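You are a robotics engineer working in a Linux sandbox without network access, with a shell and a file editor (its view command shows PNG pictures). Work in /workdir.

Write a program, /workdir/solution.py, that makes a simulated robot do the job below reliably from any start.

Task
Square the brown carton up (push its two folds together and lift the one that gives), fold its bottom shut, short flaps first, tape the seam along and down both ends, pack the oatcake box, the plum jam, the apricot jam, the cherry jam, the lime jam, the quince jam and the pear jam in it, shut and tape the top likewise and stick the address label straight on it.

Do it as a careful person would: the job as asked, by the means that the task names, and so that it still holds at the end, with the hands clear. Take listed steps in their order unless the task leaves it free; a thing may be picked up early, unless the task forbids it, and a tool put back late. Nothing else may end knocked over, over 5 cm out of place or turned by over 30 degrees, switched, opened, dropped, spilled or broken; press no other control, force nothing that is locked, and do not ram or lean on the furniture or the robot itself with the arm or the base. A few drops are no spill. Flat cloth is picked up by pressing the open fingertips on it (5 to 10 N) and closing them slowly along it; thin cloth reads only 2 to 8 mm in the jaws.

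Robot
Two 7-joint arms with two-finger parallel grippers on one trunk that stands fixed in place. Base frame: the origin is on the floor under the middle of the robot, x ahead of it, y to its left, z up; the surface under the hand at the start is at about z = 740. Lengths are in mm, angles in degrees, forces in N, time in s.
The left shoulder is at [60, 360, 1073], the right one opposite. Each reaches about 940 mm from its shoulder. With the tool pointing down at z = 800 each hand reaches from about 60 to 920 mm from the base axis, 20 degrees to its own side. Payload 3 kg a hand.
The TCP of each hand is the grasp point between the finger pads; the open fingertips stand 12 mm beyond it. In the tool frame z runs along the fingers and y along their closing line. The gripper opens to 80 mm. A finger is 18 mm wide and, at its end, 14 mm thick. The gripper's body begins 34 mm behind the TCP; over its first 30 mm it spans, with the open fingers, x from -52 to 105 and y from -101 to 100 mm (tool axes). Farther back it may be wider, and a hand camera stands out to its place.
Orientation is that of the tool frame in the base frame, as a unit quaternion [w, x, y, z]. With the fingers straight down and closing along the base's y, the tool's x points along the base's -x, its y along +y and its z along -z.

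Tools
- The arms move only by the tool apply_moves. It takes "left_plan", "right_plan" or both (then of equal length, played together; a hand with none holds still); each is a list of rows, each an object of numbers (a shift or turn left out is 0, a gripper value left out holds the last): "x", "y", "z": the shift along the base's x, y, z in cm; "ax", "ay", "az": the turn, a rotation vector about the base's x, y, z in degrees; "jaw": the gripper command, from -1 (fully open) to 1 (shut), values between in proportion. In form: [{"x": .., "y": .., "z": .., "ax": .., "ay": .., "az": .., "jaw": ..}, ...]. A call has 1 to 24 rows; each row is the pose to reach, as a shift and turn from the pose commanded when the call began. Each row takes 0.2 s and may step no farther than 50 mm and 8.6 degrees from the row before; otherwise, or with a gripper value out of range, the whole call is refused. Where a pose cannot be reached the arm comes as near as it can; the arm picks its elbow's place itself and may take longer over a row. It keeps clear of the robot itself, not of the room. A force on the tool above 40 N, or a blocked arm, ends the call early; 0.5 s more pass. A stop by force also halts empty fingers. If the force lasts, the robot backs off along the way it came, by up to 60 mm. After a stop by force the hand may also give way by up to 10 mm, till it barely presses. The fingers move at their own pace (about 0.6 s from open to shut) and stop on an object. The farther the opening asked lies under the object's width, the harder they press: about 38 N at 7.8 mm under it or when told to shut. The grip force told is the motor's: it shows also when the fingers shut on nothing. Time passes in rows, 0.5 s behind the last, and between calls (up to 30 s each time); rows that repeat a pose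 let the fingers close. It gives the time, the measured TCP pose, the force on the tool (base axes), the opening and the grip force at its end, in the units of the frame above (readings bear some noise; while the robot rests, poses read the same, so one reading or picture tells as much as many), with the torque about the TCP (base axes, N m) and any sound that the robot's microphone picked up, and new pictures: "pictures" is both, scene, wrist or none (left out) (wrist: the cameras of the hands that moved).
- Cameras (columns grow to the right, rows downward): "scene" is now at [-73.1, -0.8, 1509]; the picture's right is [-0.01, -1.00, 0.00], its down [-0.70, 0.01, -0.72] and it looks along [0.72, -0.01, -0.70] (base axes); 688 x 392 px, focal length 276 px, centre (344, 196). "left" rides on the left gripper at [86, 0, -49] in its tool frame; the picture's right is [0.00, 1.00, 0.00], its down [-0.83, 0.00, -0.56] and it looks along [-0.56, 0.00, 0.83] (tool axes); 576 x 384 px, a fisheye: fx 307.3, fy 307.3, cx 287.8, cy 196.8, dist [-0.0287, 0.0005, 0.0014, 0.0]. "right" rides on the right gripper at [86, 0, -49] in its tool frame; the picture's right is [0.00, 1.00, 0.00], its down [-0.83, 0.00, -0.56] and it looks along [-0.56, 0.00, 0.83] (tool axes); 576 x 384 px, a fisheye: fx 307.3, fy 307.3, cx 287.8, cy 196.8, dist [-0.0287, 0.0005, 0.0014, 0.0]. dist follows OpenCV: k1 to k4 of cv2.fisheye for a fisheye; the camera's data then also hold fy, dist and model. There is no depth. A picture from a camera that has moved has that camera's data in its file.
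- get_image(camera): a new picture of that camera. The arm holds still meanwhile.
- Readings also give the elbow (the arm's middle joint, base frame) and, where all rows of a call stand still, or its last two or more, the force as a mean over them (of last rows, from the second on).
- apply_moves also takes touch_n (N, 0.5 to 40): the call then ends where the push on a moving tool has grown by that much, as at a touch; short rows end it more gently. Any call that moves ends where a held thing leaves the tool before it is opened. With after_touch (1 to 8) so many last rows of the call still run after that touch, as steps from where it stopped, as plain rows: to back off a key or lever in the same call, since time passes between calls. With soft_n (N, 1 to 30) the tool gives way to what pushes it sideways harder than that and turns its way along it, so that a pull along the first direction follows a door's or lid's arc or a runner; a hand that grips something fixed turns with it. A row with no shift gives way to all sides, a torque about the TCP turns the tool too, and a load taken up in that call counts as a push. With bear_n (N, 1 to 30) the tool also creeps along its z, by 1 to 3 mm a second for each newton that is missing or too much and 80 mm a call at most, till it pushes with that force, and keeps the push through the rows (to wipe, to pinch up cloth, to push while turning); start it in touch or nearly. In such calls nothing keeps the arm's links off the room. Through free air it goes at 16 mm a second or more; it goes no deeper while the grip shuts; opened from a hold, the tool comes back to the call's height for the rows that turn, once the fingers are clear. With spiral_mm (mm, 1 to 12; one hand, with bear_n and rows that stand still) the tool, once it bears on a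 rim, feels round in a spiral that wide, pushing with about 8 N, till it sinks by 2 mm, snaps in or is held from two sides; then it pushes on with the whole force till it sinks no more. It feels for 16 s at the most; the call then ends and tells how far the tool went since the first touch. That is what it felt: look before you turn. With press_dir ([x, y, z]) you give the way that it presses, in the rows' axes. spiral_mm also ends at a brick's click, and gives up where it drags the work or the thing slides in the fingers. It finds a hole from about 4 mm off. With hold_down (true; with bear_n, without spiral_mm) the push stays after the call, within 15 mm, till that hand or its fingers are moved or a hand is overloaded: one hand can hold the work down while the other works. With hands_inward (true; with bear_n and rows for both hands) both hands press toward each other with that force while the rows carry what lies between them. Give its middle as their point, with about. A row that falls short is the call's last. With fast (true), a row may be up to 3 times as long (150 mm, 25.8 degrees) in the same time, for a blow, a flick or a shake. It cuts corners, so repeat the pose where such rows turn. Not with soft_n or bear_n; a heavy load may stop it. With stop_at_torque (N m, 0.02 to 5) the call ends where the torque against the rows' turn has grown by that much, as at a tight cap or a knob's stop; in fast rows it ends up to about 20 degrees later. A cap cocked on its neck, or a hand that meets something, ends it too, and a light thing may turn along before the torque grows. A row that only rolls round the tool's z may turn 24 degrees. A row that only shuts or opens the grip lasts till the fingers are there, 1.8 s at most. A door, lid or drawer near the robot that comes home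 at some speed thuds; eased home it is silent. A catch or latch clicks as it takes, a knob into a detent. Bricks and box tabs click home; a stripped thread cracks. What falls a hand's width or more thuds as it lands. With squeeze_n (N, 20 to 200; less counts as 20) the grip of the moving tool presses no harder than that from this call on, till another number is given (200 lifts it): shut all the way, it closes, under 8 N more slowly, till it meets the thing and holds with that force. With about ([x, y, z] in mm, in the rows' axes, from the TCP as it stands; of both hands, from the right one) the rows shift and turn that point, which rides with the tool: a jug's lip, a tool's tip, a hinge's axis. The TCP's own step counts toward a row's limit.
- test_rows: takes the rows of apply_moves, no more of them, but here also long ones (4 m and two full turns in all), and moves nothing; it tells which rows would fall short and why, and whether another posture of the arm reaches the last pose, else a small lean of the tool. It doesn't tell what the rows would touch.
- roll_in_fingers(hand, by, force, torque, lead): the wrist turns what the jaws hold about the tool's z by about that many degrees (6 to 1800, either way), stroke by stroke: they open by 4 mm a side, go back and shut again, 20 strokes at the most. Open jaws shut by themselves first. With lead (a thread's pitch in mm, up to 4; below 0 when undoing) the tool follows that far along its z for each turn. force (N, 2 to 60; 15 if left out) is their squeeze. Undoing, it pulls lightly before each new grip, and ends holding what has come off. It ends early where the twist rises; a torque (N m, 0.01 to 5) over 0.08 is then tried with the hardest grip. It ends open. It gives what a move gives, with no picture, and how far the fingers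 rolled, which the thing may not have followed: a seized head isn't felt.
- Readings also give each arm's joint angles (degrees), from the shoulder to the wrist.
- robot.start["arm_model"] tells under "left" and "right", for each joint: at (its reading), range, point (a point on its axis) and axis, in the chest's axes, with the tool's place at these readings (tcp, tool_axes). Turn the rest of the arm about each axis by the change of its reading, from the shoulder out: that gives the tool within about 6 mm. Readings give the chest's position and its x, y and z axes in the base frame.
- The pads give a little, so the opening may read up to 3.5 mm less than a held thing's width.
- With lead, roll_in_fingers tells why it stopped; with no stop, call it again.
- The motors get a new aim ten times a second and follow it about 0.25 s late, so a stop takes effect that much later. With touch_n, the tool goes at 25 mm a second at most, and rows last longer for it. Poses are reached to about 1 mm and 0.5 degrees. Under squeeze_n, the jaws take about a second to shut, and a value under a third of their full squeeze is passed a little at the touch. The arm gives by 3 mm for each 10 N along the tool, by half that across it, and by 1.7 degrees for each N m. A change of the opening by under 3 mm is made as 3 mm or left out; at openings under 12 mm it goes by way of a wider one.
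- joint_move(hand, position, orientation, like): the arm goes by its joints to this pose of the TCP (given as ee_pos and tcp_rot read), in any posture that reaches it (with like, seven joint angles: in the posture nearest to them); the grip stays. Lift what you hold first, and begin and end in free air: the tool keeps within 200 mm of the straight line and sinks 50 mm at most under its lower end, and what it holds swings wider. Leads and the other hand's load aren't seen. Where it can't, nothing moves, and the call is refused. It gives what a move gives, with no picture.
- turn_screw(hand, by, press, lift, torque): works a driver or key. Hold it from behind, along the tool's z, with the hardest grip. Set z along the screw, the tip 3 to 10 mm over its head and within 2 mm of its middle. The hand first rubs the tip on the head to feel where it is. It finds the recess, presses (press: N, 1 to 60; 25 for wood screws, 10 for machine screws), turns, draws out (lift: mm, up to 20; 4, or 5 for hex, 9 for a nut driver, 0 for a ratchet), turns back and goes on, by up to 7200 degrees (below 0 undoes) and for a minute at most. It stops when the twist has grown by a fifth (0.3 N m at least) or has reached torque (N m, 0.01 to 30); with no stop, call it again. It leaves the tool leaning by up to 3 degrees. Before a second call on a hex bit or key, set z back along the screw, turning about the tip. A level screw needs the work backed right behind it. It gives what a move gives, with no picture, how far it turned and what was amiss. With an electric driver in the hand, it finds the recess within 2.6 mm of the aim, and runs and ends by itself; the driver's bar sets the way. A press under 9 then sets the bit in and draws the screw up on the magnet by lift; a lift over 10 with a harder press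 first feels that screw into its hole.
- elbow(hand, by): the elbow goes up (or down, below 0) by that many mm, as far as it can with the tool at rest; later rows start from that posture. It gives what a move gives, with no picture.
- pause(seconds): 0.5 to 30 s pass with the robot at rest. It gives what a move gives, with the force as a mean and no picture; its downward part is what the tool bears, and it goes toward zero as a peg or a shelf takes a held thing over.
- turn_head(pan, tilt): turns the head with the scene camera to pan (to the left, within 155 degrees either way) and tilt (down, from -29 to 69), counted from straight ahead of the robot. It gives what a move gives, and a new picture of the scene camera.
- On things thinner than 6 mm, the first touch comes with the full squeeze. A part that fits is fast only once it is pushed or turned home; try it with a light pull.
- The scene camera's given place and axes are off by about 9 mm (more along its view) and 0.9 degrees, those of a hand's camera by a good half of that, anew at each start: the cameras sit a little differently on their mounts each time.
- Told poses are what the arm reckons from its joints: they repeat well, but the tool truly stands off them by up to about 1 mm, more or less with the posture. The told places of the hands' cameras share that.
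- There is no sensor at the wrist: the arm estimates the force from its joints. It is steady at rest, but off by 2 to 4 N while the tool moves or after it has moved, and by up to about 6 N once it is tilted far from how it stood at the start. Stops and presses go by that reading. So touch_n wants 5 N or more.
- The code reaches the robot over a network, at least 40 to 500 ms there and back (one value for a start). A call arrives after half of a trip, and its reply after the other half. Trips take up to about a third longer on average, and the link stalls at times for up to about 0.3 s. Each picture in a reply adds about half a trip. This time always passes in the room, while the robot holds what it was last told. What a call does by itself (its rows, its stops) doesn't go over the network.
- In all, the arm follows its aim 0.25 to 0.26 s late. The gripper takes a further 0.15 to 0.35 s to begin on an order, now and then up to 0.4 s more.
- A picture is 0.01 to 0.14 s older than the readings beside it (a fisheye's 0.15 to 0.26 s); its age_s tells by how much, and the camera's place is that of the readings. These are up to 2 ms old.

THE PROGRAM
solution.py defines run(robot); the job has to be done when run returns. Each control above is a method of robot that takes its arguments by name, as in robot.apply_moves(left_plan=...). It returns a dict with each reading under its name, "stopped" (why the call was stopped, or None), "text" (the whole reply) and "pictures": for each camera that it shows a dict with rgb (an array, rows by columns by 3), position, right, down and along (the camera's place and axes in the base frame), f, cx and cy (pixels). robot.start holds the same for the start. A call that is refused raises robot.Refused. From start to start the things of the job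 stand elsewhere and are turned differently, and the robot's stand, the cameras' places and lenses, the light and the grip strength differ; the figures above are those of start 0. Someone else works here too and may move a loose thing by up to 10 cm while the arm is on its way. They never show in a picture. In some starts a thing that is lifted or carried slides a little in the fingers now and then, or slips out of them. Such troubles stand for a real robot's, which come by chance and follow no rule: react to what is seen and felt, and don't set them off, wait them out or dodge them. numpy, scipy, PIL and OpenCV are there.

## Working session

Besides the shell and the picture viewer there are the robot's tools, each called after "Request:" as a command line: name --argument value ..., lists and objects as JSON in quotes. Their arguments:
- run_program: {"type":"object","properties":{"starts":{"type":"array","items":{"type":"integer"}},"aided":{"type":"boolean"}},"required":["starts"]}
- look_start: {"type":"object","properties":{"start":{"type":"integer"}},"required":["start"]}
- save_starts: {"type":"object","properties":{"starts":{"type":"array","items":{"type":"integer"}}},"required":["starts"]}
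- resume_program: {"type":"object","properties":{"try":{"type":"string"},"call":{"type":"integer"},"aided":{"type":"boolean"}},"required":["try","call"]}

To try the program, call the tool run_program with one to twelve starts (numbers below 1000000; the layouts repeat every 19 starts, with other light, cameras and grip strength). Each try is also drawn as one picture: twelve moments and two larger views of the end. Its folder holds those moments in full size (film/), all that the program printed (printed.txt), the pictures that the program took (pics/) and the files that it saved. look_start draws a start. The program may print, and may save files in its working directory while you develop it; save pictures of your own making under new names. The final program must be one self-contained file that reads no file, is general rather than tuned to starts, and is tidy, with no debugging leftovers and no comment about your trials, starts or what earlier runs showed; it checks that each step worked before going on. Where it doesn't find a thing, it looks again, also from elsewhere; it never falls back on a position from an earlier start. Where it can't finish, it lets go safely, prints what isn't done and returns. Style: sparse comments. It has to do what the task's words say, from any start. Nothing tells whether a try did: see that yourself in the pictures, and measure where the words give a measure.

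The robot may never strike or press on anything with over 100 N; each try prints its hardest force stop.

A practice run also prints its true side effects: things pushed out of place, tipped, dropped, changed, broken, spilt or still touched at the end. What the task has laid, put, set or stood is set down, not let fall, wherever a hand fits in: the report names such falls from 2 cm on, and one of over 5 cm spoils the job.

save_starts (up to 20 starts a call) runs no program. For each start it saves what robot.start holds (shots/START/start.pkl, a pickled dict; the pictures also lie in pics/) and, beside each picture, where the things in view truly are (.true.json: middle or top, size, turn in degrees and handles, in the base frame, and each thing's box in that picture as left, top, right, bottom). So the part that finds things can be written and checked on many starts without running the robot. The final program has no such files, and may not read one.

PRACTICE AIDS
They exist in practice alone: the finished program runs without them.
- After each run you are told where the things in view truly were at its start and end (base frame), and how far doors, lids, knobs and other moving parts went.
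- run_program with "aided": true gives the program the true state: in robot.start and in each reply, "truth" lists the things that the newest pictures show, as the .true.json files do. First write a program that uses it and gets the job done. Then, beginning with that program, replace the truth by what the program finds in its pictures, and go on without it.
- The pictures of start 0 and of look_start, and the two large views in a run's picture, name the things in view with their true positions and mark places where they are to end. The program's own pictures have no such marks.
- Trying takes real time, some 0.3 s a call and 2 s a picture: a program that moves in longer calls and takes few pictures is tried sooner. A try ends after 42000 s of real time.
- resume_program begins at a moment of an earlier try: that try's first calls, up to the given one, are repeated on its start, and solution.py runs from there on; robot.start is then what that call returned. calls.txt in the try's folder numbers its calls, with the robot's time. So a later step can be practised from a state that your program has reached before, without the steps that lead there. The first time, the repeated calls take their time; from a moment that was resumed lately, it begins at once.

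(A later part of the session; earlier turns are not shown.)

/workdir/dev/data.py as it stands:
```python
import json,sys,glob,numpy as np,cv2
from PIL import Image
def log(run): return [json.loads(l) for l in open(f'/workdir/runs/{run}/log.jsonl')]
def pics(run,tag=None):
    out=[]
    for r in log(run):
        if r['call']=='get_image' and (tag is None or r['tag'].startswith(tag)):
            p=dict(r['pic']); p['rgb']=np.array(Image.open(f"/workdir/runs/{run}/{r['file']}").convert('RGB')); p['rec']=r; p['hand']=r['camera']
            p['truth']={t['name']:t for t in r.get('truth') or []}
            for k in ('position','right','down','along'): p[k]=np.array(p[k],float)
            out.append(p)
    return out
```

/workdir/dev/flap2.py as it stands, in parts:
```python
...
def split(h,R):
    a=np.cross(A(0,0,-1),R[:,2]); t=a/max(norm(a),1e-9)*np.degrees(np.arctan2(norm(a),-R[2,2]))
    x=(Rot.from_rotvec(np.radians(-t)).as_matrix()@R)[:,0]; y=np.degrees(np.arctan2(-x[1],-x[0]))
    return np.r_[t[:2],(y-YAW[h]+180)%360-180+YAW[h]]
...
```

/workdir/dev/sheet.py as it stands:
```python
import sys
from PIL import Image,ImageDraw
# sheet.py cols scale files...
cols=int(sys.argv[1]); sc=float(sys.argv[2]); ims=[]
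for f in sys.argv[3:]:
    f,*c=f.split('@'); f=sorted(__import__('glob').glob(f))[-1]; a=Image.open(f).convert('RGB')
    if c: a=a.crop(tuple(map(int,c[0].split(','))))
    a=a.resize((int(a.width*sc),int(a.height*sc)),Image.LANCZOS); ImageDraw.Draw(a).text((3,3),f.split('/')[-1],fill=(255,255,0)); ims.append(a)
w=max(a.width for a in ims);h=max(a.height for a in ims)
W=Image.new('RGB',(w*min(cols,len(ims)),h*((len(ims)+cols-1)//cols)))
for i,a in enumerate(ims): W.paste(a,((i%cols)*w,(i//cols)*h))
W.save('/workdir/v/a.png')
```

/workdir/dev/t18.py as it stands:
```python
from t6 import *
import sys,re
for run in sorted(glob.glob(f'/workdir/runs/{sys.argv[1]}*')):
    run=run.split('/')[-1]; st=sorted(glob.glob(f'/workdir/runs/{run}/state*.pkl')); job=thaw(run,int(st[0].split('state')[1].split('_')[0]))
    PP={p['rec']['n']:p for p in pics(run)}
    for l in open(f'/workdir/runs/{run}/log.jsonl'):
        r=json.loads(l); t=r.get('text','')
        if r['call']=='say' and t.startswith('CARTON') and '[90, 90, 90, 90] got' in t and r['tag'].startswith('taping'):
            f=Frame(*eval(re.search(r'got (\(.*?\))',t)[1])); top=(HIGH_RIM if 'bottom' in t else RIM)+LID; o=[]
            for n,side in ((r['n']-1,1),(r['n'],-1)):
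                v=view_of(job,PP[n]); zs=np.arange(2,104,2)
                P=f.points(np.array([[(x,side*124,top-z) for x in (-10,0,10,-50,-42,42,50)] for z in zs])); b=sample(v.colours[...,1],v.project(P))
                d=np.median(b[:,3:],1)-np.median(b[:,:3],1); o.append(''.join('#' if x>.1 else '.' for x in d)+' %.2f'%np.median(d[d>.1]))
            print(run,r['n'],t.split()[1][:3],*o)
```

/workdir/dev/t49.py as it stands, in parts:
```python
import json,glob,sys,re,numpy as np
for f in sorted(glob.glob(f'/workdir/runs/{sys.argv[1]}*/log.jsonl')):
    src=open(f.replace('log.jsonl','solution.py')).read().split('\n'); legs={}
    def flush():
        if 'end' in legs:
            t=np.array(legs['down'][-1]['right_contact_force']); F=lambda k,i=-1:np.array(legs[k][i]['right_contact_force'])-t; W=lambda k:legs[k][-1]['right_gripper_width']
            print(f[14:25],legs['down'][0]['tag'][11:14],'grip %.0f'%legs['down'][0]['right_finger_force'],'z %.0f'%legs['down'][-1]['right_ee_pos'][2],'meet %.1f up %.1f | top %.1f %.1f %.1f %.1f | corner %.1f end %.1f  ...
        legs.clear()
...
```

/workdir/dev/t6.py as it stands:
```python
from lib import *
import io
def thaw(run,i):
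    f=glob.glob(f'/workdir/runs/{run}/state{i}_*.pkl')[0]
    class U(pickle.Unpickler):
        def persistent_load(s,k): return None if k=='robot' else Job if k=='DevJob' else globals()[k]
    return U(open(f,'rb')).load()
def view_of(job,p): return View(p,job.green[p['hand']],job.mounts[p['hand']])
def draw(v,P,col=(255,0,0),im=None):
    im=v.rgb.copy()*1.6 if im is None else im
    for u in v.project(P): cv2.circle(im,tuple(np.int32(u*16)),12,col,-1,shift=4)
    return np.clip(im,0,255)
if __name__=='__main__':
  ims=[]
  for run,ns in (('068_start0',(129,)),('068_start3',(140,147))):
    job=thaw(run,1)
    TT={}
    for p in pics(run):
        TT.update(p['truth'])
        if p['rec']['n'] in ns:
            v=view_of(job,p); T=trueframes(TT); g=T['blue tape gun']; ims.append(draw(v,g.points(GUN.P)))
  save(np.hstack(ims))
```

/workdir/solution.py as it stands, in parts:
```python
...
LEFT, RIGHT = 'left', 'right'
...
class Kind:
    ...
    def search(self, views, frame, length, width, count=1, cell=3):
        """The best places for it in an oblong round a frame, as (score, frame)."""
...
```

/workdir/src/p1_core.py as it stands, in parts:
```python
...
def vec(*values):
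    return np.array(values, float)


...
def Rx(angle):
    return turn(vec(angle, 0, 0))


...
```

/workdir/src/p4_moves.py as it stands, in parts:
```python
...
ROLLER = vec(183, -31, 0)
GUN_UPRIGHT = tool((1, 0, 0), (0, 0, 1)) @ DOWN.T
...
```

```bash
cd /workdir; cat src/p5_carton.py; python3 dev/lg.py 090_start50 186 210
```

```text
# ---------------------------------------------------------------- seeing the carton

def lying(angles):
    """The panels of the carton on its side, its end walls at an angle to the table."""
    dy, dz = 170 * cos(angles[0]), 170 * sin(angles[0])
    ring = [(120 + dy / 2, 0), (dy / 2 - 120, 0), (-120 - dy / 2, dz + 6), (120 - dy / 2, dz + 6)]
    ring = [(y + 3 * np.sign(y), z + TABLE) for y, z in ring]
    return np.array([[(-134, *a), (134, *a), (134, *b), (-134, *b)] for a, b in zip(ring, np.roll(ring, 1, 0))])


def upright(rim):
    """The panels of the standing carton, by the angles of its left, right, far and near flap."""
    def panels(angles):
        found = [[(-LONG, -SHORT, TABLE + 8), (LONG, -SHORT, TABLE + 8), (LONG, SHORT, TABLE + 8), (-LONG, SHORT, TABLE + 8)]]
        for out, half, width, z, angle in zip(np.array([(0, 1, 0), (0, -1, 0), (1, 0, 0), (-1, 0, 0)]),
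                                              (SHORT, SHORT, LONG, LONG), (LONG, LONG, SHORT, SHORT),
                                              (rim, rim, rim + LONG_RIM, rim + LONG_RIM), angles):
            across, hinge = np.cross(UP, out), out * half + UP * z
            foot, wall = out * (half + 2) + UP * TABLE, across * (width + 2)
            tip, flap = hinge + FLAP * (UP * cos(angle) - out * sin(angle)), across * (width - 3)
            found += [[foot - wall, foot + wall, hinge + 2 * out + wall, hinge + 2 * out - wall],
                      [hinge - flap, hinge + flap, tip + flap, tip - flap]]
        return np.array(found)
    return panels


TOP_UP, BOTTOM_UP = upright(RIM), upright(HIGH_RIM)


def bounds(panels):
    return [(0, 0, *abs(part[..., :2]).max((0, 1)), 0, part[..., 2].max()) for part in np.array_split(panels, 2)]


class Likeness:
    """Scores how well panels cover what is brown in a picture, and how well their borders lie on its edges."""

    def __init__(self, view, around, cell, spare, blur, edges):
        pixels = view.project(around)
        low = np.maximum(pixels.min(0) - spare, 0)
        high = np.maximum(low + 30, np.minimum(pixels.max(0) + spare, view.clear.shape[::-1]))
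        grid = np.dstack(np.meshgrid(np.arange(low[0], high[0], cell), np.arange(low[1], high[1], cell)))
        self.shape, self.eye = grid.shape[:2], view.position
        self.rays = np.float32(view.rays(grid).reshape(-1, 3).T)
        clear = sample(view.clear, grid)
        brown, light = (sample(cv2.GaussianBlur(f, (0, 0), blur), grid) for f in (view.field('brown'), view.colours[..., 2]))
        self.cover = (2 * brown - 1) * clear * ramp(light, -2.2, -1.4)
        changes = [abs(np.diff(light, axis=axis)) / .25 + abs(np.diff(brown, axis=axis)) / .5 for axis in (0, 1)]
        self.borders = [(np.tanh(c) - .3) * np.delete(clear, 0, axis) for axis, c in enumerate(changes) if edges]

    def labels(self, panels):
        """The number of the nearest panel in each direction, 0 for none."""
        corner = panels[:, 0]
        inverse = np.linalg.inv(np.stack([panels[:, 1] - corner, panels[:, 3] - corner, corner - self.eye], 2))
        labels, nearest = np.zeros(self.rays.shape[1], np.uint8), np.zeros(self.rays.shape[1], np.float32)
        for k, (a, b, nearness) in enumerate(np.float32(inverse) @ self.rays, 1):
            hit = (np.minimum(a, b) > 0) & (np.maximum(np.maximum(a, b), nearest) < nearness)
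            labels[hit], nearest[hit] = k, nearness[hit]
        return labels.reshape(self.shape)

    def score(self, panels):
        labels = self.labels(panels)
        return self.cover[labels > 0].sum() + sum(b[np.diff(labels, axis=axis) > 0].sum() for axis, b in enumerate(self.borders))

    def match(self, panels):
        """From -1 to 1: how brown the panels are, less how brown the band round them is."""
        inside = np.uint8(self.labels(panels) > 0)
        band = cv2.dilate(inside, np.ones((17, 17))) - inside
        return (self.cover[inside > 0].sum() / (inside.sum() + 1) - self.cover[band > 0].sum() / (band.sum() + 1)) / 2


def fit_carton(views, frame, shape, angles, choices=()):
    """The carton's frame and the angles of its shape, each out of some choices, and how well that matches."""
    def panels(x):
        return frame.moved(*x[:3]).points(shape(x[3:]))

    def best(options):
        return max(options, key=lambda x: sum(scorer.score(panels(x)) for scorer in scorers))

    def climb(x, steps):
        for _ in range(12):
            before = x
            for step in steps:
                x = best([x, x + step, x - step])
            if x is before:
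                break
        return x

    x = vec(0, 0, 0, *angles)
    steps = np.diag(vec(1, 1, .4, *[1.5] * len(angles)))[:None if len(choices) else 3]
    for size in 12, 4, 1.5:
        scorers = [Likeness(view, panels(x).reshape(-1, 3), 3, 70, 1, True) for view in views]
        for i in range(3, len(steps)):
            x = best([x] + [np.r_[x[:i], a, x[i + 1:]] for a in choices])
        x = climb(x, size * steps)
    scorers = [Likeness(view, panels(x).reshape(-1, 3), 1.5, 18, 4, False) for view in views]
    for size in 1.2, .4:
        x = climb(x, size * steps[:3])
    return frame.moved(*x[:3]), list(x[3:]), min(scorer.match(panels(x)) for scorer in scorers)


def lies_flat_at(views, frame):
    """Whether there is card under all four corners."""
    return all(sample(view.field('brown'), view.project(frame.points(np.array([[(x, y, TABLE + 6) for x in (-122, 122)]])))).min() > .5
               for view, y in zip(views, (192, -192)))


def tape_gaps(views, frame, top):
    """How many of some spots along the seam and down both ends are no more orange than the card beside them."""
    gaps = 0
    for view, side in zip(views, (1, -1)):
        spots = [(side * y, top) for y in (10, 40, 70, 100)] + [(side * (SHORT + 2), top - z) for z in (20, 32)]
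        P = frame.points(np.array([[(x, y, z) for x in (-10, 0, 10, -50, -42, 42, 50)] for y, z in spots]))
        blueness = sample(view.colours[..., 1], view.project(P))
        gaps += int((np.median(blueness[:, 3:], 1) - np.median(blueness[:, :3], 1) < .1).sum())
    return gaps


186 apply handle:1406>get_ready:1699>play:236 l[634 199 1084]F[2 0 0]w0 r[568 -273 1163]F[2 -3 -3]w22 
187 apply begin:1568>travel:764>play:236 l[632 117 1067]F[2 1 1]w80 r[568 -273 1164]F[2 -3 -2]w22 
188 apply begin:1568>travel:764>play:236 l[630 40 1050]F[1 0 0]w80 r[568 -273 1164]F[3 -2 -2]w22 
189 apply tape:1677>run_tape:1704>play:236 l[629 39 998]F[0 0 0]w80 r[568 -273 1164]F[2 -4 -3]w22 
190 apply tape:1677>run_tape:1705>play:236 l[631 40 944]F[1 -1 11]w40 r[568 -273 1164]F[2 -4 -3]w22 
191 apply tape:1677>run_tape:1707>play:236 l[631 40 944]F[2 0 10]w40 r[558 -318 1004]F[2 -3 -2]w22 
192 apply tape:1677>run_tape:1709>play:236 l[631 40 944]F[1 -1 11]w40 r[565 -285 1004]F[2 -8 -3]w23 
193 apply tape:1677>run_tape:1710>play:236 l[631 40 944]F[1 -1 11]w40 r[571 -254 1088]F[2 -6 -3]w22 
194 apply tape:1677>run_tape:1710>play:236 l[631 40 944]F[1 -1 10]w40 r[585 -188 1121]F[2 -4 4]w22 heard: rip
195 apply press:288>shift:266>play:236 l[631 40 944]F[1 -1 10]w40 r[585 -188 1121]F[2 -4 4]w22 
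196 apply press:288>shift:266>play:236 l[631 40 944]F[1 -1 10]w40 r[585 -188 1121]F[1 -5 6]w22 
197 apply tape:1677>run_tape:1713>play:236 l[631 40 944]F[1 -1 10]w40 r[601 -104 1120]F[2 -5 5]w22 heard: rip, rip
198 apply tape:1677>run_tape:1714>play:236 l[629 39 952]F[3 -1 -1]w41 r[601 -104 1120]F[2 -5 5]w22 
199 apply tape:1677>run_tape:1715>play:236 l[652 385 1229]F[0 -1 -1]w80 r[602 -103 1120]F[2 -5 5]w22 
200 apply tape:1677>run_tape:1716>play:236 l[651 384 1229]F[3 -2 -1]w80 r[627 28 1127]F[2 -4 10]w22 heard: rip, rip
201 apply tape:1677>run_tape:1716>play:236 l[651 384 1229]F[2 -2 1]w80 r[653 157 1110]F[2 -4 3]w22 heard: rip, rip
202 apply tape:1677>run_tape:1716>play:236 l[652 384 1228]F[2 -1 0]w80 r[669 241 1044]F[2 -3 1]w22 
203 apply tape:1677>run_tape:1717>play:236 l[606 -80 1141]F[1 -2 2]w80 r[669 240 1043]F[2 -2 0]w22 
204 apply tape:1677>run_tape:1718>play:236 l[606 -79 961]F[1 0 0]w80 r[669 240 1044]F[3 -3 0]w22 
205 apply tape:1677>run_tape:1719>play:236 l[607 -80 941]F[1 0 9]w80 r[669 240 1044]F[3 -3 0]w22 
206 apply tape:1677>run_tape:1720>play:236 l[607 -80 941]F[1 -1 9]w80 r[671 254 1015]F[3 0 -2]w23 
207 apply tape:1677>run_tape:1721>play:236 l[607 -80 941]F[2 -1 9]w80 r[671 251 974]F[3 0 -2]w24 
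208 apply tape:1677>run_tape:1722>play:236 l[608 -80 941]F[1 -2 8]w80 r[670 245 1023]F[2 -4 -2]w24 
209 apply tape:1677>run_tape:1723>play:236 l[591 24 1218]F[1 -2 -1]w80 r[670 245 1023]F[2 -3 -3]w24 
210 apply tape:1677>run_tape:1725>play:236 l[658 413 1248]F[1 -2 -1]w80 r[670 245 1023]F[3 -4 -2]w24 
```

```bash
cd /workdir/dev; python3 t18.py 090; python3 t18.py 08 2>&1 | tail -40; ls ../runs/090_start50 | head -80 | tr '\n' ' '; ls ../runs/090_start50/film
```

```text
090_start48 204 bot ##############################..................... 0.55 ##############################..................... 0.51
090_start48 451 top ################################################### 0.40 ################################################### 0.38
090_start50 221 bot ................................................... nan ................................................... nan
090_start50 271 bot ###################................................ 0.54 ................................................... nan
090_start58 203 bot ##############################..................... 0.50 #############################...................... 0.52
090_start58 455 top ################################################### 0.37 ################################################### 0.39
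090_start59 212 bot #############################...................... 0.56 ##############################..................... 0.49
090_start59 462 top ################################################### 0.40 ################################################### 0.42
090_start60 208 bot ##############################..................... 0.58 ##############################..................... 0.56
090_start60 460 top ################################################### 0.40 ################################################### 0.41
090_start63 204 bot #############################...................... 0.60 ##############################..................... 0.51
090_start63 490 top ################################################### 0.43 ################################################### 0.41
090_start64 212 bot ##############################..................... 0.52 #############################...................... 0.55
090_start64 459 top ################################################### 0.36 ################################################### 0.41
090_start66 191 bot #############################...................... 0.49 #############################...................... 0.45
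090_start66 457 top ################################################### 0.35 ##################################################. 0.36
081_start12 214 bot ##############################..................... 0.56 #############################...................... 0.56
081_start16 213 bot ###############################.................... 0.59 ##############################..................... 0.53
081_start17 205 bot ##############################..................... 0.53 #############################...................... 0.45
081_start18 199 bot #############################...................... 0.54 ###############################.................... 0.52
081_start18 471 top ################################################### 0.37 ################################################### 0.39
081_start6 201 bot #############################...................... 0.58 ##############################..................... 0.57
081_start6 451 top ################################################### 0.39 ################################################### 0.44
081_start9 191 bot #############################...................... 0.58 #############################...................... 0.55
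082_start16 203 bot ##############################..................... 0.56 ##############################..................... 0.53
082_start16 489 top ################################################### 0.37 ################################################### 0.38
082_start20 214 bot ##############################..................... 0.51 ##############################..................... 0.56
082_start20 466 top ################################################### 0.38 ################################################### 0.43
082_start22 206 bot #############################...................... 0.52 ##############################..................... 0.48
082_start22 466 top ################################################### 0.35 ################################################### 0.34
082_start26 241 bot ############################....................... 0.57 ##############################..................... 0.56
082_start26 485 top ##################################################. 0.41 ################################################### 0.40
082_start27 220 bot ##############################..................... 0.59 #############################...................... 0.49
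082_start27 498 top ################################################### 0.39 ################################################### 0.39
082_start32 222 bot ##############################..................... 0.60 ##############################..................... 0.52
082_start32 479 top ################################################### 0.45 ################################################### 0.41
082_start9 201 bot #############################...................... 0.65 #############################...................... 0.57
082_start9 462 top ################################################### 0.39 ################################################### 0.42
Traceback (most recent call last):
  File "/workdir/dev/t18.py", line 4, in <module>
    run=run.split('/')[-1]; st=sorted(glob.glob(f'/workdir/runs/{run}/state*.pkl')); job=thaw(run,int(st[0].split('state')[1].split('_')[0]))
                                                                                                      ~~^^^
IndexError: list index out of range
calls.txt film film.png log.jsonl p003_left.png p004_right.png p007_left.png p008_right.png p011_left.png p012_right.png p015_left.png p016_right.png p019_left.png p020_right.png p023_left.png p031_left.png p035_left.png p052_left.png p064_right.png p078_right.png p091_left.png p092_right.png p096_left.png p097_right.png p114_left.png p115_right.png p137_left.png p138_right.png p145_left.png p146_right.png p159_left.png p160_right.png p168_left.png p169_right.png p173_right.png p220_left.png p221_right.png p225_right.png p270_left.png p271_right.png p272_left.png p273_right.png pics printed.txt solution.py state1_20.pkl state2_92.pkl state3_115.pkl state4_128.pkl state5_169.pkl 00_0s.png
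01_21s.png
02_55s.png
03_84s.png
04_112s.png
05_141s.png
06_200s.png
07_257s.png
08_327s.png
09_412s.png
10_540s.png
11_636s.png
numpy/_core/fromnumeric.py:3860: RuntimeWarning: Mean of empty slice.
  return _methods._mean(a, axis=axis, dtype=dtype,
numpy/_core/_methods.py:144: RuntimeWarning: invalid value encountered in divide
  ret = ret.dtype.type(ret / rcount)
```

```bash
cd /workdir/dev; python3 sheet.py 2 1.2 ../runs/090_start50/p220_left.png ../runs/090_start50/p221_right.png ../runs/090_start50/p270_left.png ../runs/090_start50/p271_right.png; cat ../runs/090_start50/printed.txt | tail -20
```

```text
FAIL 5 taping the bottom 271 <lambda>:1827>tape:1681 Trouble('the tape does not hold the seam')
```

View /workdir/v/a.png

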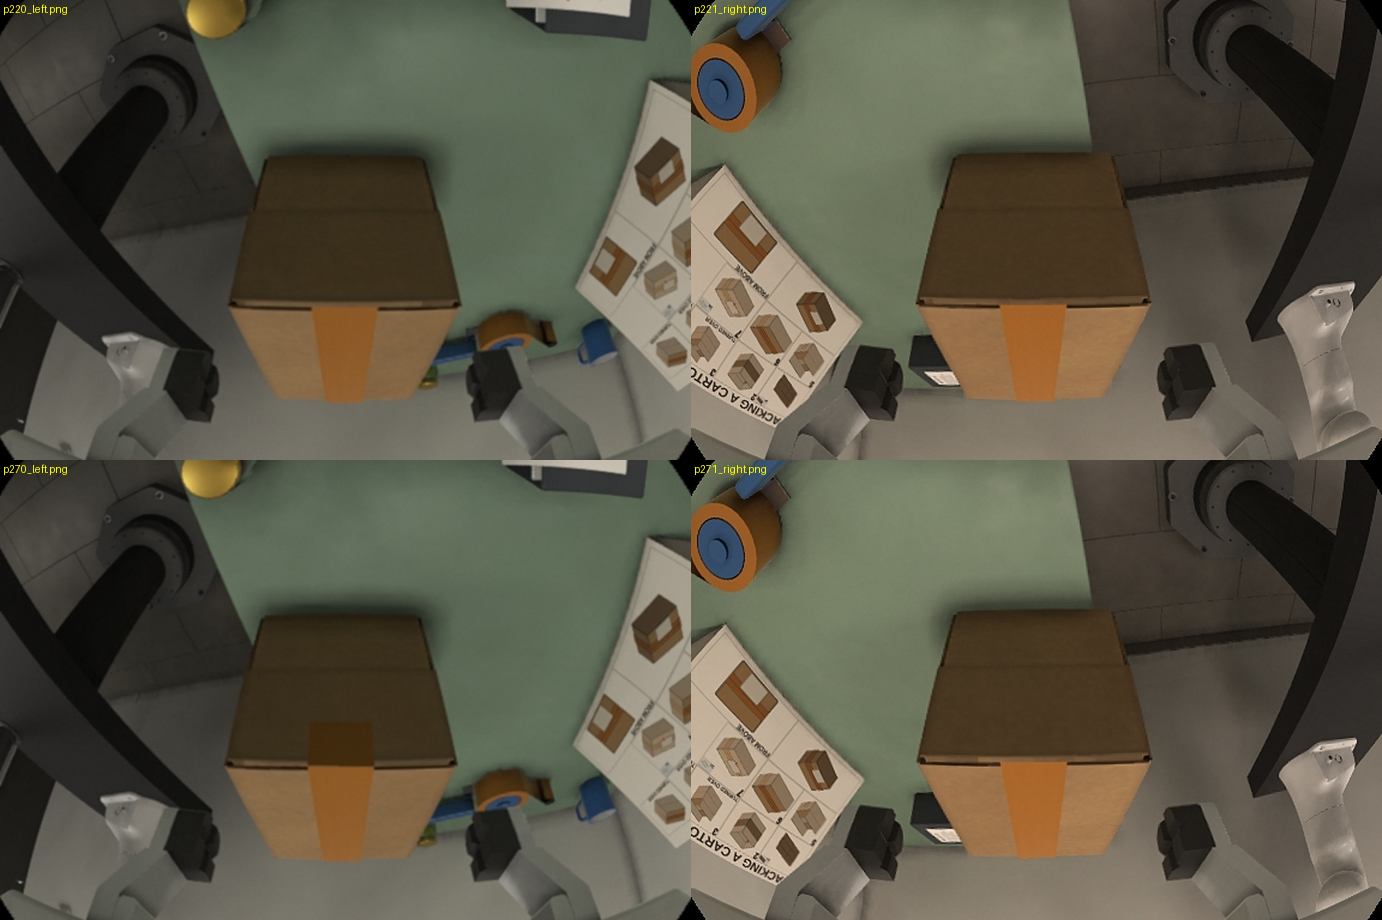

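```bash
cd /workdir/dev; cat lib.py | head -40; cat ../src/p3_pilot.py; python3 - <<'E'
from t6 import *
for lean in (8,18,24,30,36,45,55,66,-20,-35,-66,-75,-85):
    G=Rx(lean)@GUN_UPRIGHT
    print(lean, 'tcp-roller',np.round(G@-ROLLER), 'roll centre',np.round(G@(vec(79,26,0)-ROLLER)))
E
```

```text
import glob
for _f in sorted(glob.glob('/workdir/src/p[0-9]_*.py')): exec(compile(open(_f).read(),_f,'exec'))
from data import *
import pickle,time,os
np.set_printoptions(precision=1,suppress=True,linewidth=220)
def save(im,f='/workdir/v/a.png'): Image.fromarray(np.uint8(im)).save(f)
def trueframes(T):
    o={}
    for n,t in T.items():
        if n.endswith(' jam') or n=='oatcake box': o[n]=Frame(*t['centre'][:2],t['yaw'])
        elif n=='address label': o[n]=Frame(*t['centre'][:2],t['yaw']+90)
        elif n=='blue tape gun': o[n]=Frame(*t['handles'][0][:2],t['yaw']).moved(50,0)
        elif n=='brown carton': o[n]=Frame(*t['centre'][:2],t['yaw']+90).moved(0,-85)
    return o
def err(f,t,period=360): return 'None' if f is None else str(vec(*t.local(f.origin)[:2],wrap(f.yaw-t.yaw,period)))
# ---------------------------------------------------------------- routes

BODY = np.array([(i * x, y, z) for x, half, z in ((20, 103, -35), (30, 96, -78), (24, 103, -112))
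                 for i in (-1, 1) for y in np.linspace(-half, half, 7)]
                + [(x, y, z) for x, z in ((-52, -40), (45, -55), (73, -51), (101, -56), (108, -85), (-45, -160), (45, -160))
                   for y in (-24, 0, 24)] + [(-35, -72, -128), (-72, -35, -128), (-52, -52, -150)])
AMPLE = 20
EASY_POSTURE = vec(0, 0, 0, 125, 0, 60, 0)
Way = namedtuple('Way', 'margin plain top entry arc postures')


def hand_points(opening):
    fingers = [(x, side * (opening / 2 + t), z) for side in (-1, 1) for x in (-9, 9)
               for t, z in ((0, 12), (14, 12), (0, -12), (20, -12), (26, -30))]
    return np.r_[BODY, fingers]


def raised(waypoint, z):
    return (vec(*waypoint[0][:2], max(z, waypoint[0][2])), *waypoint[1:])


def densify(path):
    return [path[0]] + [row[0] for row in subdivide([path], 50, 10)]


class Pilot(Bot):
    """Finds ways through free air, and postures that keep the arms off the room."""

    def __init__(self, robot):
        super().__init__(robot)
        chest = vec(*robot.start['chest position'])
        self.arms = {h: Arm(robot.start['arm_model'][h], chest) for h in SIDES}
        self.table, self.half_width = BASE, 600
        self.things = []
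        self.load = {h: np.zeros((0, 3)) for h in SIDES}

    def gap(self, P, skip=None):
        """How far points are from the side walls and from all things but one."""
        return np.min([self.half_width + 15 - abs(self.table.local(P)[..., 1])]
                      + [thing.gap(P) for thing in self.things if thing is not skip], 0)

    def room(self, hand, p, R, opening=80, skip=None):
        """How far a hand and its load stay from walls and things at these poses."""
        P = p[..., None, :] + np.r_[hand_points(opening), self.load[hand]] @ R.swapaxes(-1, -2)
        return self.gap(P, skip).min(-1)

    def room_along(self, hand, path, **options):
        return self.room(hand, np.array([w[0] for w in path]), np.array([w[1] for w in path]), **options).min()

    def margin(self, hand, q):
        P, radii = self.arms[hand].links(q)
        gap = np.minimum(self.gap(P), P[..., 2] - TABLE) - radii
        trunk = np.hypot(P[..., 0], P[..., 1]).min(1) - 190
        return np.minimum(np.minimum(gap.min(1), trunk), 3 * self.arms[hand].slack(q))

    def trace(self, hand, q, path):
        """Follows a path from many postures at once. Gives the last postures and the least margins."""
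        least = np.inf
        for w in path:
            q, miss = self.arms[hand].follow(q, *w[:2])
            least = np.minimum(least, self.margin(hand, q) - 20 * np.maximum(miss - 1, 0))
        return q, least

    def postures(self, hand, p, R):
        arm = self.arms[hand]
        share = np.random.default_rng(0).uniform(.15, .85, (160, 7))
        q, miss = arm.follow(arm.low + (arm.high - arm.low) * share, p, R, rounds=25)
        return q[(miss < .5) & (self.margin(hand, q) > 0)]

    def apart(self, hand, p, R):
        """How far a hand and its load stay from the other arm at these poses."""
        other = LEFT if hand == RIGHT else RIGHT
        balls, radii = self.arms[other].links(self.joints(other)[None])
        tcp, axes = self.pose(other)
        balls, radii = np.r_[balls[0], tcp + BODY[::3] @ axes.T], np.r_[radii, [25] * len(BODY[::3])]
        P = p[..., None, :] + np.r_[BODY[::2], self.load[hand]] @ R.swapaxes(-1, -2)
        return (np.linalg.norm(P[..., None, :] - balls, axis=-1) - radii).min((-1, -2))

    def flight(self, hand, start, goal, spare):
        """Poses from over start to over goal, as low as they pass all things with room to spare."""
        def lowest(start, goal):
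            for z in min(start[0][2], goal[0][2]) + np.arange(0, 500, 20):
                poses = [raised(start, z)] + swing(hand, raised(start, z), raised(goal, z))
                P = np.array([p + np.r_[hand_points(80), self.load[hand]] @ R.T for p, R, *_ in poses])
                if min([P[..., 2].min() - JAR_TOP] + [thing.gap(P).min() for thing in self.things]) > spare:
                    break
            return poses[:-1] + [raised(goal, z)]

        return lowest(lowest(start, start)[0], lowest(goal, goal)[0])

    def plan(self, hand, path, like=None):
        """A way to a path's start, at some height over things."""
        ways = []
        for spare in 18, 70:
            ways.append(self.way_along(hand, self.flight(hand, self.aim[hand], path[0], spare), path, like))
            if ways[-1].margin > 12:
                break
        return max(ways, key=lambda way: way.margin)

    def way_along(self, hand, flight, path, like):
        """Goes straight if the arm can do the whole path after that,
        else along an arc or by the joints into a better posture. Plain is the margin without the joints' move."""
        top, entry = flight[0], flight[-1]
        onward = densify([entry] + path)
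        q, _ = self.trace(hand, self.joints(hand)[None], densify([self.aim[hand], top]))

        def judge(flight):
            there, margin = self.trace(hand, q, flight)
            after = self.trace(hand, there, onward)[1][0]
            return (min(margin[0], self.room_along(hand, flight) + 2), there,
                    after if like is None or norm(there - like) < 120 else min(after, 0))

        during, _, after = judge(flight)
        straight = Way(min(during, after), min(during, after), top, entry, [], [])
        Q = self.postures(hand, *entry[:2]) if straight.margin < AMPLE else []
        if not len(Q):
            return straight
        between = q + (Q - q) * np.linspace(0, 1, 15)[1:, None, None]
        margins = self.trace(hand, Q, onward)[1]
        for joints, middle in zip(between[:-1], sin(np.linspace(0, 180, 15)[1:])):
            p, R, _, _ = self.arms[hand].forward(joints)
            stray = middle * abs(Q - q)[:, :3].max(1) / 4
            margins = np.min([margins, self.margin(hand, joints) - stray, self.room(hand, p, R) - 5,
                              self.apart(hand, p, R), p[:, 2] - min(top[0][2], entry[0][2]) + 75], 0)
        merit = (np.minimum(margins, 2 * AMPLE) - .25 * np.maximum(abs(Q[:, [0, 2]]) - 70, 0).sum(1)
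                 - .08 * np.linalg.norm(Q - (q if like is None else like), axis=1))
        if like is not None:
            merit[np.linalg.norm(Q - like, axis=1) > 120] -= 100
        best = np.argsort(-merit)[:5]
        if margins[best[0]] < straight.margin + 3:
            return straight
        arc = densify([top] + list(zip(*self.arms[hand].forward(between[:, best[0]])[:2])))
        during, there, after = judge(arc)
        if during < 5 or norm(there - Q[best[0]]) > 120:
            return straight._replace(margin=margins[best[0]], postures=Q[best])
        return Way(margins[best[0]], after, top, entry, arc, Q[best] if after < min(AMPLE, margins[best[0]] - 5) else [])

    def travel(self, paths, frame=BASE, like=None, detour=False):
        """Brings each hand to the start of its path, in a posture that can do the rest."""
        paths = {h: [frame.pose(*w) for w in path] for h, path in paths.items()}
        ways = {}
        for h, path in paths.items():
            way = self.plan(h, path, like)
            if way.margin < 0 or not self.change_posture(h, way):
                if not detour:
                    self.draw_back(h)
                    way = self.plan(h, path, like)
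                require(way.margin > min(0, self.margin(h, self.joints(h)[None])[0]) - 5 and self.change_posture(h, way),
                        'no safe way for the arm')
            ways[h] = way
        self.glide({h: way.top for h, way in ways.items() if not way.arc and not len(way.postures)})
        flights = {h: [(*w, *way.entry[2:]) for w in swing(h, self.aim[h], way.entry)] + paths[h][:1] for h, way in ways.items()}
        self.play(flights, step=47, degrees=8)

    def draw_back(self, hand):
        """Takes a hand up into free air, and unwinds its arm."""
        self.travel({hand: [(vec(560, SIDES[hand] * 300, 1080), DOWN)]}, detour=True)
        if norm(self.joints(hand) - EASY_POSTURE) > 90:
            with suppress(self.robot.Refused):
                self.reposture(hand, *self.aim[hand], EASY_POSTURE)

    def glide(self, goals):
        if any(norm(w[0] - self.aim[h][0]) > 3 for h, w in goals.items()):
            self.play({h: [w] for h, w in goals.items()})

    def change_posture(self, hand, way):
        if way.arc or len(way.postures):
            self.play({hand: way.arc or [way.top]})
        for like in way.postures:
            with suppress(self.robot.Refused):
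                self.reposture(hand, *way.entry[:2], like)
                return True
        return not len(way.postures) or way.plain > 3

    def mind_elbow(self, hand, path, frame):
        """Raises the elbow if it would swing into the room along a path."""
        if self.trace(hand, self.joints(hand)[None], densify([self.aim[hand]] + [frame.pose(*w) for w in path]))[1][0] < AMPLE:
            self.state = self.robot.elbow(hand=hand, by=80)


8 tcp-roller [  0. -56. 177.] roll centre [  0. -71.  95.]
18 tcp-roller [  0. -86. 164.] roll centre [  0. -86.  81.]
24 tcp-roller [   0. -103.  155.] roll centre [  0. -94.  72.]
30 tcp-roller [   0. -118.  143.] roll centre [   0. -101.   62.]
36 tcp-roller [   0. -133.  130.] roll centre [   0. -107.   51.]
45 tcp-roller [   0. -151.  107.] roll centre [   0. -114.   33.]
55 tcp-roller [   0. -168.   80.] roll centre [   0. -118.   13.]
66 tcp-roller [   0. -180.   46.] roll centre [   0. -118.  -10.]
-20 tcp-roller [  0.  33. 183.] roll centre [  0. -18. 117.]
-35 tcp-roller [  0.  80. 168.] roll centre [  0.  13. 118.]
-66 tcp-roller [  0. 155. 103.] roll centre [ 0. 72. 94.]
-75 tcp-roller [  0. 169.  77.] roll centre [ 0. 86. 82.]
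-85 tcp-roller [  0. 180.  47.] roll centre [ 0. 99. 66.]
```

```bash
cd /workdir/dev; python3 - <<'E'
from t6 import *
import re
for run in ('090_start50','090_start63'):
  job=thaw(run,5); a=job.bot.arms[RIGHT]; print(a.low,a.high,job.work.x,job.work.y,job.work.yaw)
  src=open(f'/workdir/runs/{run}/solution.py').read().split('\n')
  for r in map(json.loads,open(f'/workdir/runs/{run}/log.jsonl')):
    m=re.search(r'run_tape:(\d+)>play',r.get('where',''))
    if m and (run.endswith('63') or r['n']<215):
        k=re.search(r'play\((\w+)',src[int(m[1])-1])[1]
        if k in 'down meet up first second corner end cut'.split(): print(r['n'],k,np.array(r['right_joint angles']),np.array(r['right_wrist_torque']).round(2).tolist(),r['right_contact_force'],r['right_gripper_width'])
E
cat t41.py
```

```text
[-164.  -99. -164.    6. -164.  -33. -209.] [164.  99. 164. 174. 164. 179. 119.] 617.0 -26.2 -10.166666666666668
191 down [  29.4   -2.   -13.9  159.  -148.5   76.1   24. ] [0.01, -0.1, 0.34] [2.5, -2.8, -2.2] 22.1
192 meet [  31.9    0.5  -11.   156.2 -142.9   76.9   21.7] [-0.56, -0.18, 0.53] [1.5, -8.3, -2.8] 22.7
193 up [  31.2  -11.2   -8.5  153.8 -140.3   68.    -1.7] [-0.27, -0.21, 0.22] [1.6, -6.1, -3.1] 22.2
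194 up [  33.3   -9.    -3.4  146.6 -133.7   66.6  -20.9] [0.38, -0.49, 0.34] [1.8, -4.2, 4.3] 22.1
197 first [  36.9    0.5    1.3  136.1 -125.7   69.9  -25.4] [0.4, -0.44, 0.58] [2.1, -5.4, 4.7] 22.1
200 second [  45.1   14.5    1.3  116.6 -120.1   69.8  -60.3] [-0.34, -0.28, 0.54] [1.6, -4.3, 9.8] 22.1
201 second [  49.1   33.3    3.6   91.  -114.9   69.9  -84.9] [-0.2, -0.26, 0.37] [2.4, -3.8, 2.6] 22.2
202 second [  52.2   51.9    3.3   68.1 -111.3   66.4 -121.8] [-0.16, 0.04, 0.34] [2.4, -2.7, 1.0] 22.1
206 corner [  54.6   57.6    0.1   62.1 -109.2   65.6 -120.7] [0.7, -0.01, 0.47] [2.9, 0.5, -2.3] 23.0
207 end [  55.    61.4   -0.6   60.9 -109.7   66.2 -118. ] [0.63, -0.1, 0.59] [3.3, 0.2, -1.6] 23.5
208 cut [  55.3   56.4   -0.8   64.  -109.4   67.8  -99.6] [0.35, -0.06, 0.59] [2.2, -4.1, -2.0] 23.8
[-164.  -99. -164.    6. -164.  -33. -209.] [164.  99. 164. 174. 164. 179. 119.] 617.0 -26.2 -10.166666666666668
174 down [  32.6   -2.3  -16.5  159.4 -146.9   76.6   23.3] [0.07, 0.06, -0.09] [1.8, 1.5, -5.7] 22.1
175 meet [  34.9    0.3  -13.8  156.5 -141.8   77.1   20.8] [-0.63, 0.18, 0.42] [-0.6, -6.8, -4.8] 22.1
176 up [  34.1  -11.6  -11.   154.1 -139.4   68.6   -2.4] [-0.17, 0.22, 0.32] [-1.7, -2.3, -5.1] 22.1
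177 up [  36.2   -9.    -5.9  146.7 -132.7   67.3  -21.9] [0.36, -0.16, 0.17] [-0.2, -2.7, 1.0] 22.1
180 first [  39.6    0.7   -1.3  135.9 -124.7   70.4  -25.9] [0.55, -0.01, -0.07] [-1.0, -0.1, 3.2] 22.1
183 second [  47.4   14.9   -1.3  116.1 -118.8   69.9  -60.8] [-0.29, 0.25, -0.09] [1.9, -1.6, 10.2] 22.1
184 second [  50.8   33.7    1.1   90.  -113.5   69.3  -85.7] [-0.6, 0.19, 0.15] [2.0, -2.9, 3.4] 21.8
185 second [  53.    52.7    1.4   66.7 -109.2   65.9 -122.7] [-0.24, 0.24, 0.03] [-0.3, 0.7, -0.4] 22.1
189 corner [  55.9   58.8   -2.7   60.  -106.3   64.5 -120.9] [1.2, -0.03, -0.06] [1.2, 7.8, -2.9] 22.1
190 end [  56.2   62.8   -3.3   58.2 -106.5   65.4 -118.8] [0.98, -0.07, -0.16] [2.1, 5.2, -5.1] 22.6
191 cut [  56.7   57.4   -3.9   62.4 -106.8   67.  -100. ] [0.47, 0.02, 0.29] [2.2, -1.2, -4.1] 22.6
461 down [ -12.6   17.8   26.5  156.1 -153.5   92.1   25.6] [0.01, 0.0, 0.09] [1.2, 0.2, -5.9] 22.1
462 meet [  -9.8   19.6   28.5  153.5 -149.5   92.6   22.2] [-0.68, 0.08, -0.01] [-1.2, -5.8, -4.8] 22.1
463 up [  -8.2    3.6   31.9  153.6 -142.6   79.     6.9] [-0.27, 0.05, 0.05] [1.0, -2.9, -6.5] 22.1
464 up [  -4.1    3.5   34.9  147.5 -136.5   76.7  -12.6] [0.32, -0.1, -0.22] [0.1, 0.7, 1.5] 22.1
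465 first [   1.9   13.6   37.6  137.1 -131.5   82.3  -20.4] [0.67, -0.13, -0.14] [-0.3, 0.6, 2.7] 22.1
468 second [  12.2   27.6   37.6  118.7 -131.7   85.2  -59.2] [-0.2, 0.3, 0.25] [-2.0, -2.4, 7.9] 22.1
469 second [  24.6   46.    35.8   93.  -133.9   85.8  -85.8] [-0.34, 0.39, 0.12] [-0.7, -0.8, 5.2] 21.8
470 second [  37.1   63.3   29.    67.3 -132.7   78.1 -121.7] [-0.14, 0.09, 0.21] [0.8, -1.0, 0.3] 22.1
474 corner [  39.    70.    29.6   59.5 -135.2   77.6 -120.8] [1.27, 0.19, 0.11] [1.3, 7.2, -3.7] 22.4
475 end [  40.6   74.5   27.7   55.9 -135.6   77.2 -118.9] [1.2, -0.05, 0.26] [2.2, 7.0, -3.2] 22.6
476 cut [  39.6   68.    27.5   62.2 -134.1   80.2  -99.8] [0.57, 0.2, 0.13] [-0.8, -0.5, -4.4] 22.9
# dry run from a real run's survey: t41.py RUN last [name x y]...
from fake import *
import t6
def revive(run,i=1):
    n=int(run.split('start')[1])%19; old=t6.thaw(run,i); r=FakeRobot(n); job=FakeJob(r); r.job=job; job.n=n
    for k,v in old.__dict__.items():
        if k not in('robot','bot'): setattr(job,k,v)
    for k in 'table','half_width','things': setattr(job.bot,k,getattr(old.bot,k))
    return job
if __name__=='__main__':
    job=revive(sys.argv[1]); a=sys.argv[3:]
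    for name,x,y in zip(a[::3],a[1::3],a[2::3]):
        t=next(t for t in job.bot.things if t.name.startswith(name)); t.frame=Frame(float(x),float(y),t.frame.yaw)
    op=job.put_on_table; ims=[plot(job,job.squaring_zone())]; print(job.slide,job.work.__dict__)
    def put(hand,*frames):
        t=job.held[hand][0]; a=t.frame
        try: return op(hand,*frames)
        finally: print(t.name,round(a.x),round(a.y),'->',round(t.frame.x),round(t.frame.y))
    job.put_on_table=put
    try:
        for i,(name,step) in enumerate(job.steps()):
            if i: step()
            if i==int(sys.argv[2]): break
    except Trouble as e: print(name,e)
    print(job.robot.warn[:6])
    ims.append(plot(job,np.r_[job.gun_zone(),job.tumbling_zone(job.work,TURN_OVER)])); save(np.hstack(ims))
```

```bash
cd /workdir/dev; cat > t50.py <<'E'
import json,glob,sys,re,numpy as np
np.set_printoptions(precision=2,suppress=True,linewidth=220)
for f in sorted(glob.glob(f'/workdir/runs/{sys.argv[1]}*/log.jsonl')):
    src=open(f.replace('log.jsonl','solution.py')).read().split('\n'); o=[]
    for r in map(json.loads,open(f)):
        m=re.search(r'run_tape:(\d+)>play',r.get('where',''))
        if m:
            k=re.search(r'play\((\w+)',src[int(m[1])-1])[1]
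            if k=='down': o=[f[14:25],'%.0f'%r['right_finger_force']]; t=r['right_wrist_torque'][0]
            if k in 'meet up first second corner end cut'.split():
                o.append('%s %.2f%s%s'%(k[:3],r['right_wrist_torque'][0]-t,'~'*r['note'].count('rip'),'!'*r['note'].count('snap')))
            if k=='cut': print(*o)
E
python3 t50.py 090; python3 t50.py 084; python3 t50.py 081
```

```text
090_start48 40 mee -0.79 up -0.22~~ up 0.25~ fir 0.49~~ sec -0.35~~ sec -0.40~~ sec -0.32 cor 1.19~ end 1.24~ cut 0.30
090_start48 41 mee -0.96~ up 0.11~~! up 0.54~ fir 0.40~~~ sec -0.43~~ sec -0.29~~ sec -0.11 cor 1.23~ end 1.21~~! cut 0.37
090_start50 20 mee -0.57 up -0.28 up 0.37~ fir 0.39~~ sec -0.35~~ sec -0.21~~ sec -0.17 cor 0.69 end 0.62 cut 0.34
090_start50 20 mee -0.55 up -0.29 up 0.28~ fir 0.30~~ sec -0.31~~ sec -0.29~~ sec -0.20 cor 0.65~ end 0.66 cut 0.19
090_start58 32 mee -0.65 up -0.12~~ up 0.16 fir 0.52~~ sec -0.36~~ sec -0.64~~ sec -0.46 cor 0.77~ end 0.84~ cut 0.30
090_start58 32 mee -0.68~ up -0.18~~! up -0.02 fir 0.34~~~ sec -0.31~~ sec -0.47~~ sec -0.22 cor 0.85~ end 0.88~~! cut 0.23
090_start59 40 mee -0.83 up -0.38~~ up 0.32~ fir 0.53~~ sec -0.39~~ sec -0.47~~ sec -0.32 cor 0.92~ end 0.97~ cut 0.28!
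090_start59 40 mee -1.18~ up -0.17~~! up 0.28~ fir 0.09~~ sec -0.61~~ sec -0.62~~ sec -0.50 cor 0.65~ end 0.88~~! cut -0.02~!
090_start60 45 mee -0.79 up -0.08~~ up 0.16 fir 0.43~~ sec -0.36~~ sec -0.51~~ sec -0.41 cor 0.91~ end 0.96~ cut 0.25!
090_start60 45 mee -1.01~ up -0.40~~! up 0.46~ fir 0.69~~~ sec -0.36~~ sec -0.51~~ sec -0.49 cor 1.17~ end 1.42~~! cut 0.25
090_start63 33 mee -0.70 up -0.24~~ up 0.29~ fir 0.48~~ sec -0.36~~ sec -0.67~~ sec -0.31 cor 1.13~ end 0.91~ cut 0.40
090_start63 33 mee -0.69~ up -0.28~~! up 0.31~ fir 0.66~~~ sec -0.21~~ sec -0.35~~ sec -0.15 cor 1.26~ end 1.19~~! cut 0.56
090_start64 30 mee -0.62 up -0.16~~ up 0.35~ fir 0.40~~~ sec -0.39~~ sec -0.56~~ sec -0.31 cor 1.08~ end 0.68~ cut 0.29
090_start64 29 mee -0.60~ up -0.06~~! up 0.35~ fir 0.34~~~ sec -0.22~~ sec -0.38~~ sec -0.26 cor 0.97~ end 0.65~~! cut 0.33
090_start66 36 mee -0.74 up -0.39~~ up 0.51~ fir 0.52~~~ sec -0.23~~ sec -0.55~~ sec -0.43 cor 0.88~ end 1.01~ cut 0.07
090_start66 36 mee -1.02~ up -0.46~~! up 0.38~ fir 0.50~~~ sec -0.39~~ sec -0.32~~ sec -0.24 cor 0.96~ end 1.04~~! cut 0.27
084_start19 25 mee -0.60 up -0.33~~ up 0.59~ fir 0.56~~~ sec -0.37~~ sec -0.45~~ sec -0.22 cor 0.91~~ end 0.87~ cut 0.40
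084_start21 39 mee -0.88 up -0.22~~ up 0.49~ fir 0.44~~~ sec -0.23~~ sec -0.42~~ sec -0.27 cor 1.05~ end 1.28~ cut 0.31
084_start21 39 mee -0.90~ up -0.22~~! up 0.31~ fir 0.15~~ sec -0.48~~ sec -0.66~~ sec -0.23 cor 1.12~ end 0.94~~! cut 0.37
084_start23 45 mee -0.90 up -0.31~~ up 0.44~ fir 0.63~~ sec -0.42~~ sec -0.29~~ sec -0.59 cor 1.06~ end 1.06~ cut 0.29!
084_start23 45 mee -0.75~ up -0.31~~! up 0.37 fir 0.41~~~ sec -0.10~~ sec -0.33~~ sec -0.04 cor 1.10~ end 1.23~~! cut 0.30~!
084_start29 30 mee -0.70 up -0.17~~ up 0.78~ fir 0.74~~~ sec -0.30~~ sec -0.41~~ sec -0.12 cor 0.99~ end 1.19~ cut 0.60
084_start29 30 mee -0.80~ up -0.12~~! up 0.38~ fir 0.25~~ sec -0.48~~ sec -0.42~~ sec -0.12 cor 0.97~ end 0.99~~! cut 0.33
084_start33 34 mee -0.76 up -0.28~~ up 0.24~ fir 0.19~~~ sec -0.49~~ sec -0.61~~ sec -0.26 cor 0.84~ end 0.93~ cut 0.21
084_start33 34 mee -0.58~ up 0.03~~! up 0.50~ fir 0.52~~~ sec -0.35~~ sec -0.63~~ sec -0.20 cor 0.76~ end 1.29~~! cut 0.28
084_start36 25 mee -0.38 up 0.03~ up 0.36~ fir 0.52~~ sec -0.26~~ sec -0.30~~ sec 0.06~ cor 1.01~~ end 1.04~ cut 0.47
084_start36 25 mee -0.66 up -0.13~~ up 0.44~ fir 0.50~~ sec -0.35~~ sec -0.39~~ sec -0.07 cor 0.84~ end 0.62~ cut 0.24
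084_start36 25 mee -0.62~ up -0.18~~! up 0.42~ fir 0.43~~ sec -0.13~~ sec -0.38~~ sec -0.15 cor 0.94~ end 0.74~~! cut 0.42
081_start12 24 mee -0.50 up -0.06~~ up 0.46~ fir 0.47~~~ sec -0.27~~ sec -0.45~~ sec -0.17 cor 0.99~ end 0.86~ cut 0.51
081_start16 44 mee -0.77 up -0.36~~ up 0.47~ fir 0.40~~ sec -0.32~~ sec -0.45~~ sec -0.55 cor 1.15~ end 1.14~ cut 0.35
081_start17 25 mee -0.69 up -0.45~~ up 0.46~ fir 0.32~~~ sec -0.53~~ sec -0.63~~ sec -0.19 cor 0.70~ end 0.65~ cut 0.20
081_start18 41 mee -0.88 up -0.39~~ up 0.41~ fir 0.55~~ sec -0.39~~ sec -0.63~~ sec -0.46 cor 0.95~ end 1.03~ cut 0.35!
081_start18 41 mee -1.08~ up -0.45~~! up 0.22~ fir 0.46~~~ sec -0.42~~ sec -0.66~~ sec -0.57 cor 0.96~ end 0.82~~! cut 0.27
081_start6/ 34 mee -0.68 up 0.11~~ up 0.46~ fir 0.59~~~ sec -0.18~~ sec -0.51~~ sec 0.05 cor 1.23~ end 1.15~ cut 0.47
081_start6/ 34 mee -0.85~ up -0.02~~! up 0.30~ fir 0.56~~ sec -0.40~~ sec -0.45~~ sec -0.12 cor 0.94~ end 0.99~~! cut 0.39
081_start9/ 36 mee -0.80 up -0.27~~ up 0.32~ fir 0.27~~~ sec -0.31~~ sec -0.30~~ sec -0.28 cor 1.02~ end 1.03~ cut 0.39!
```

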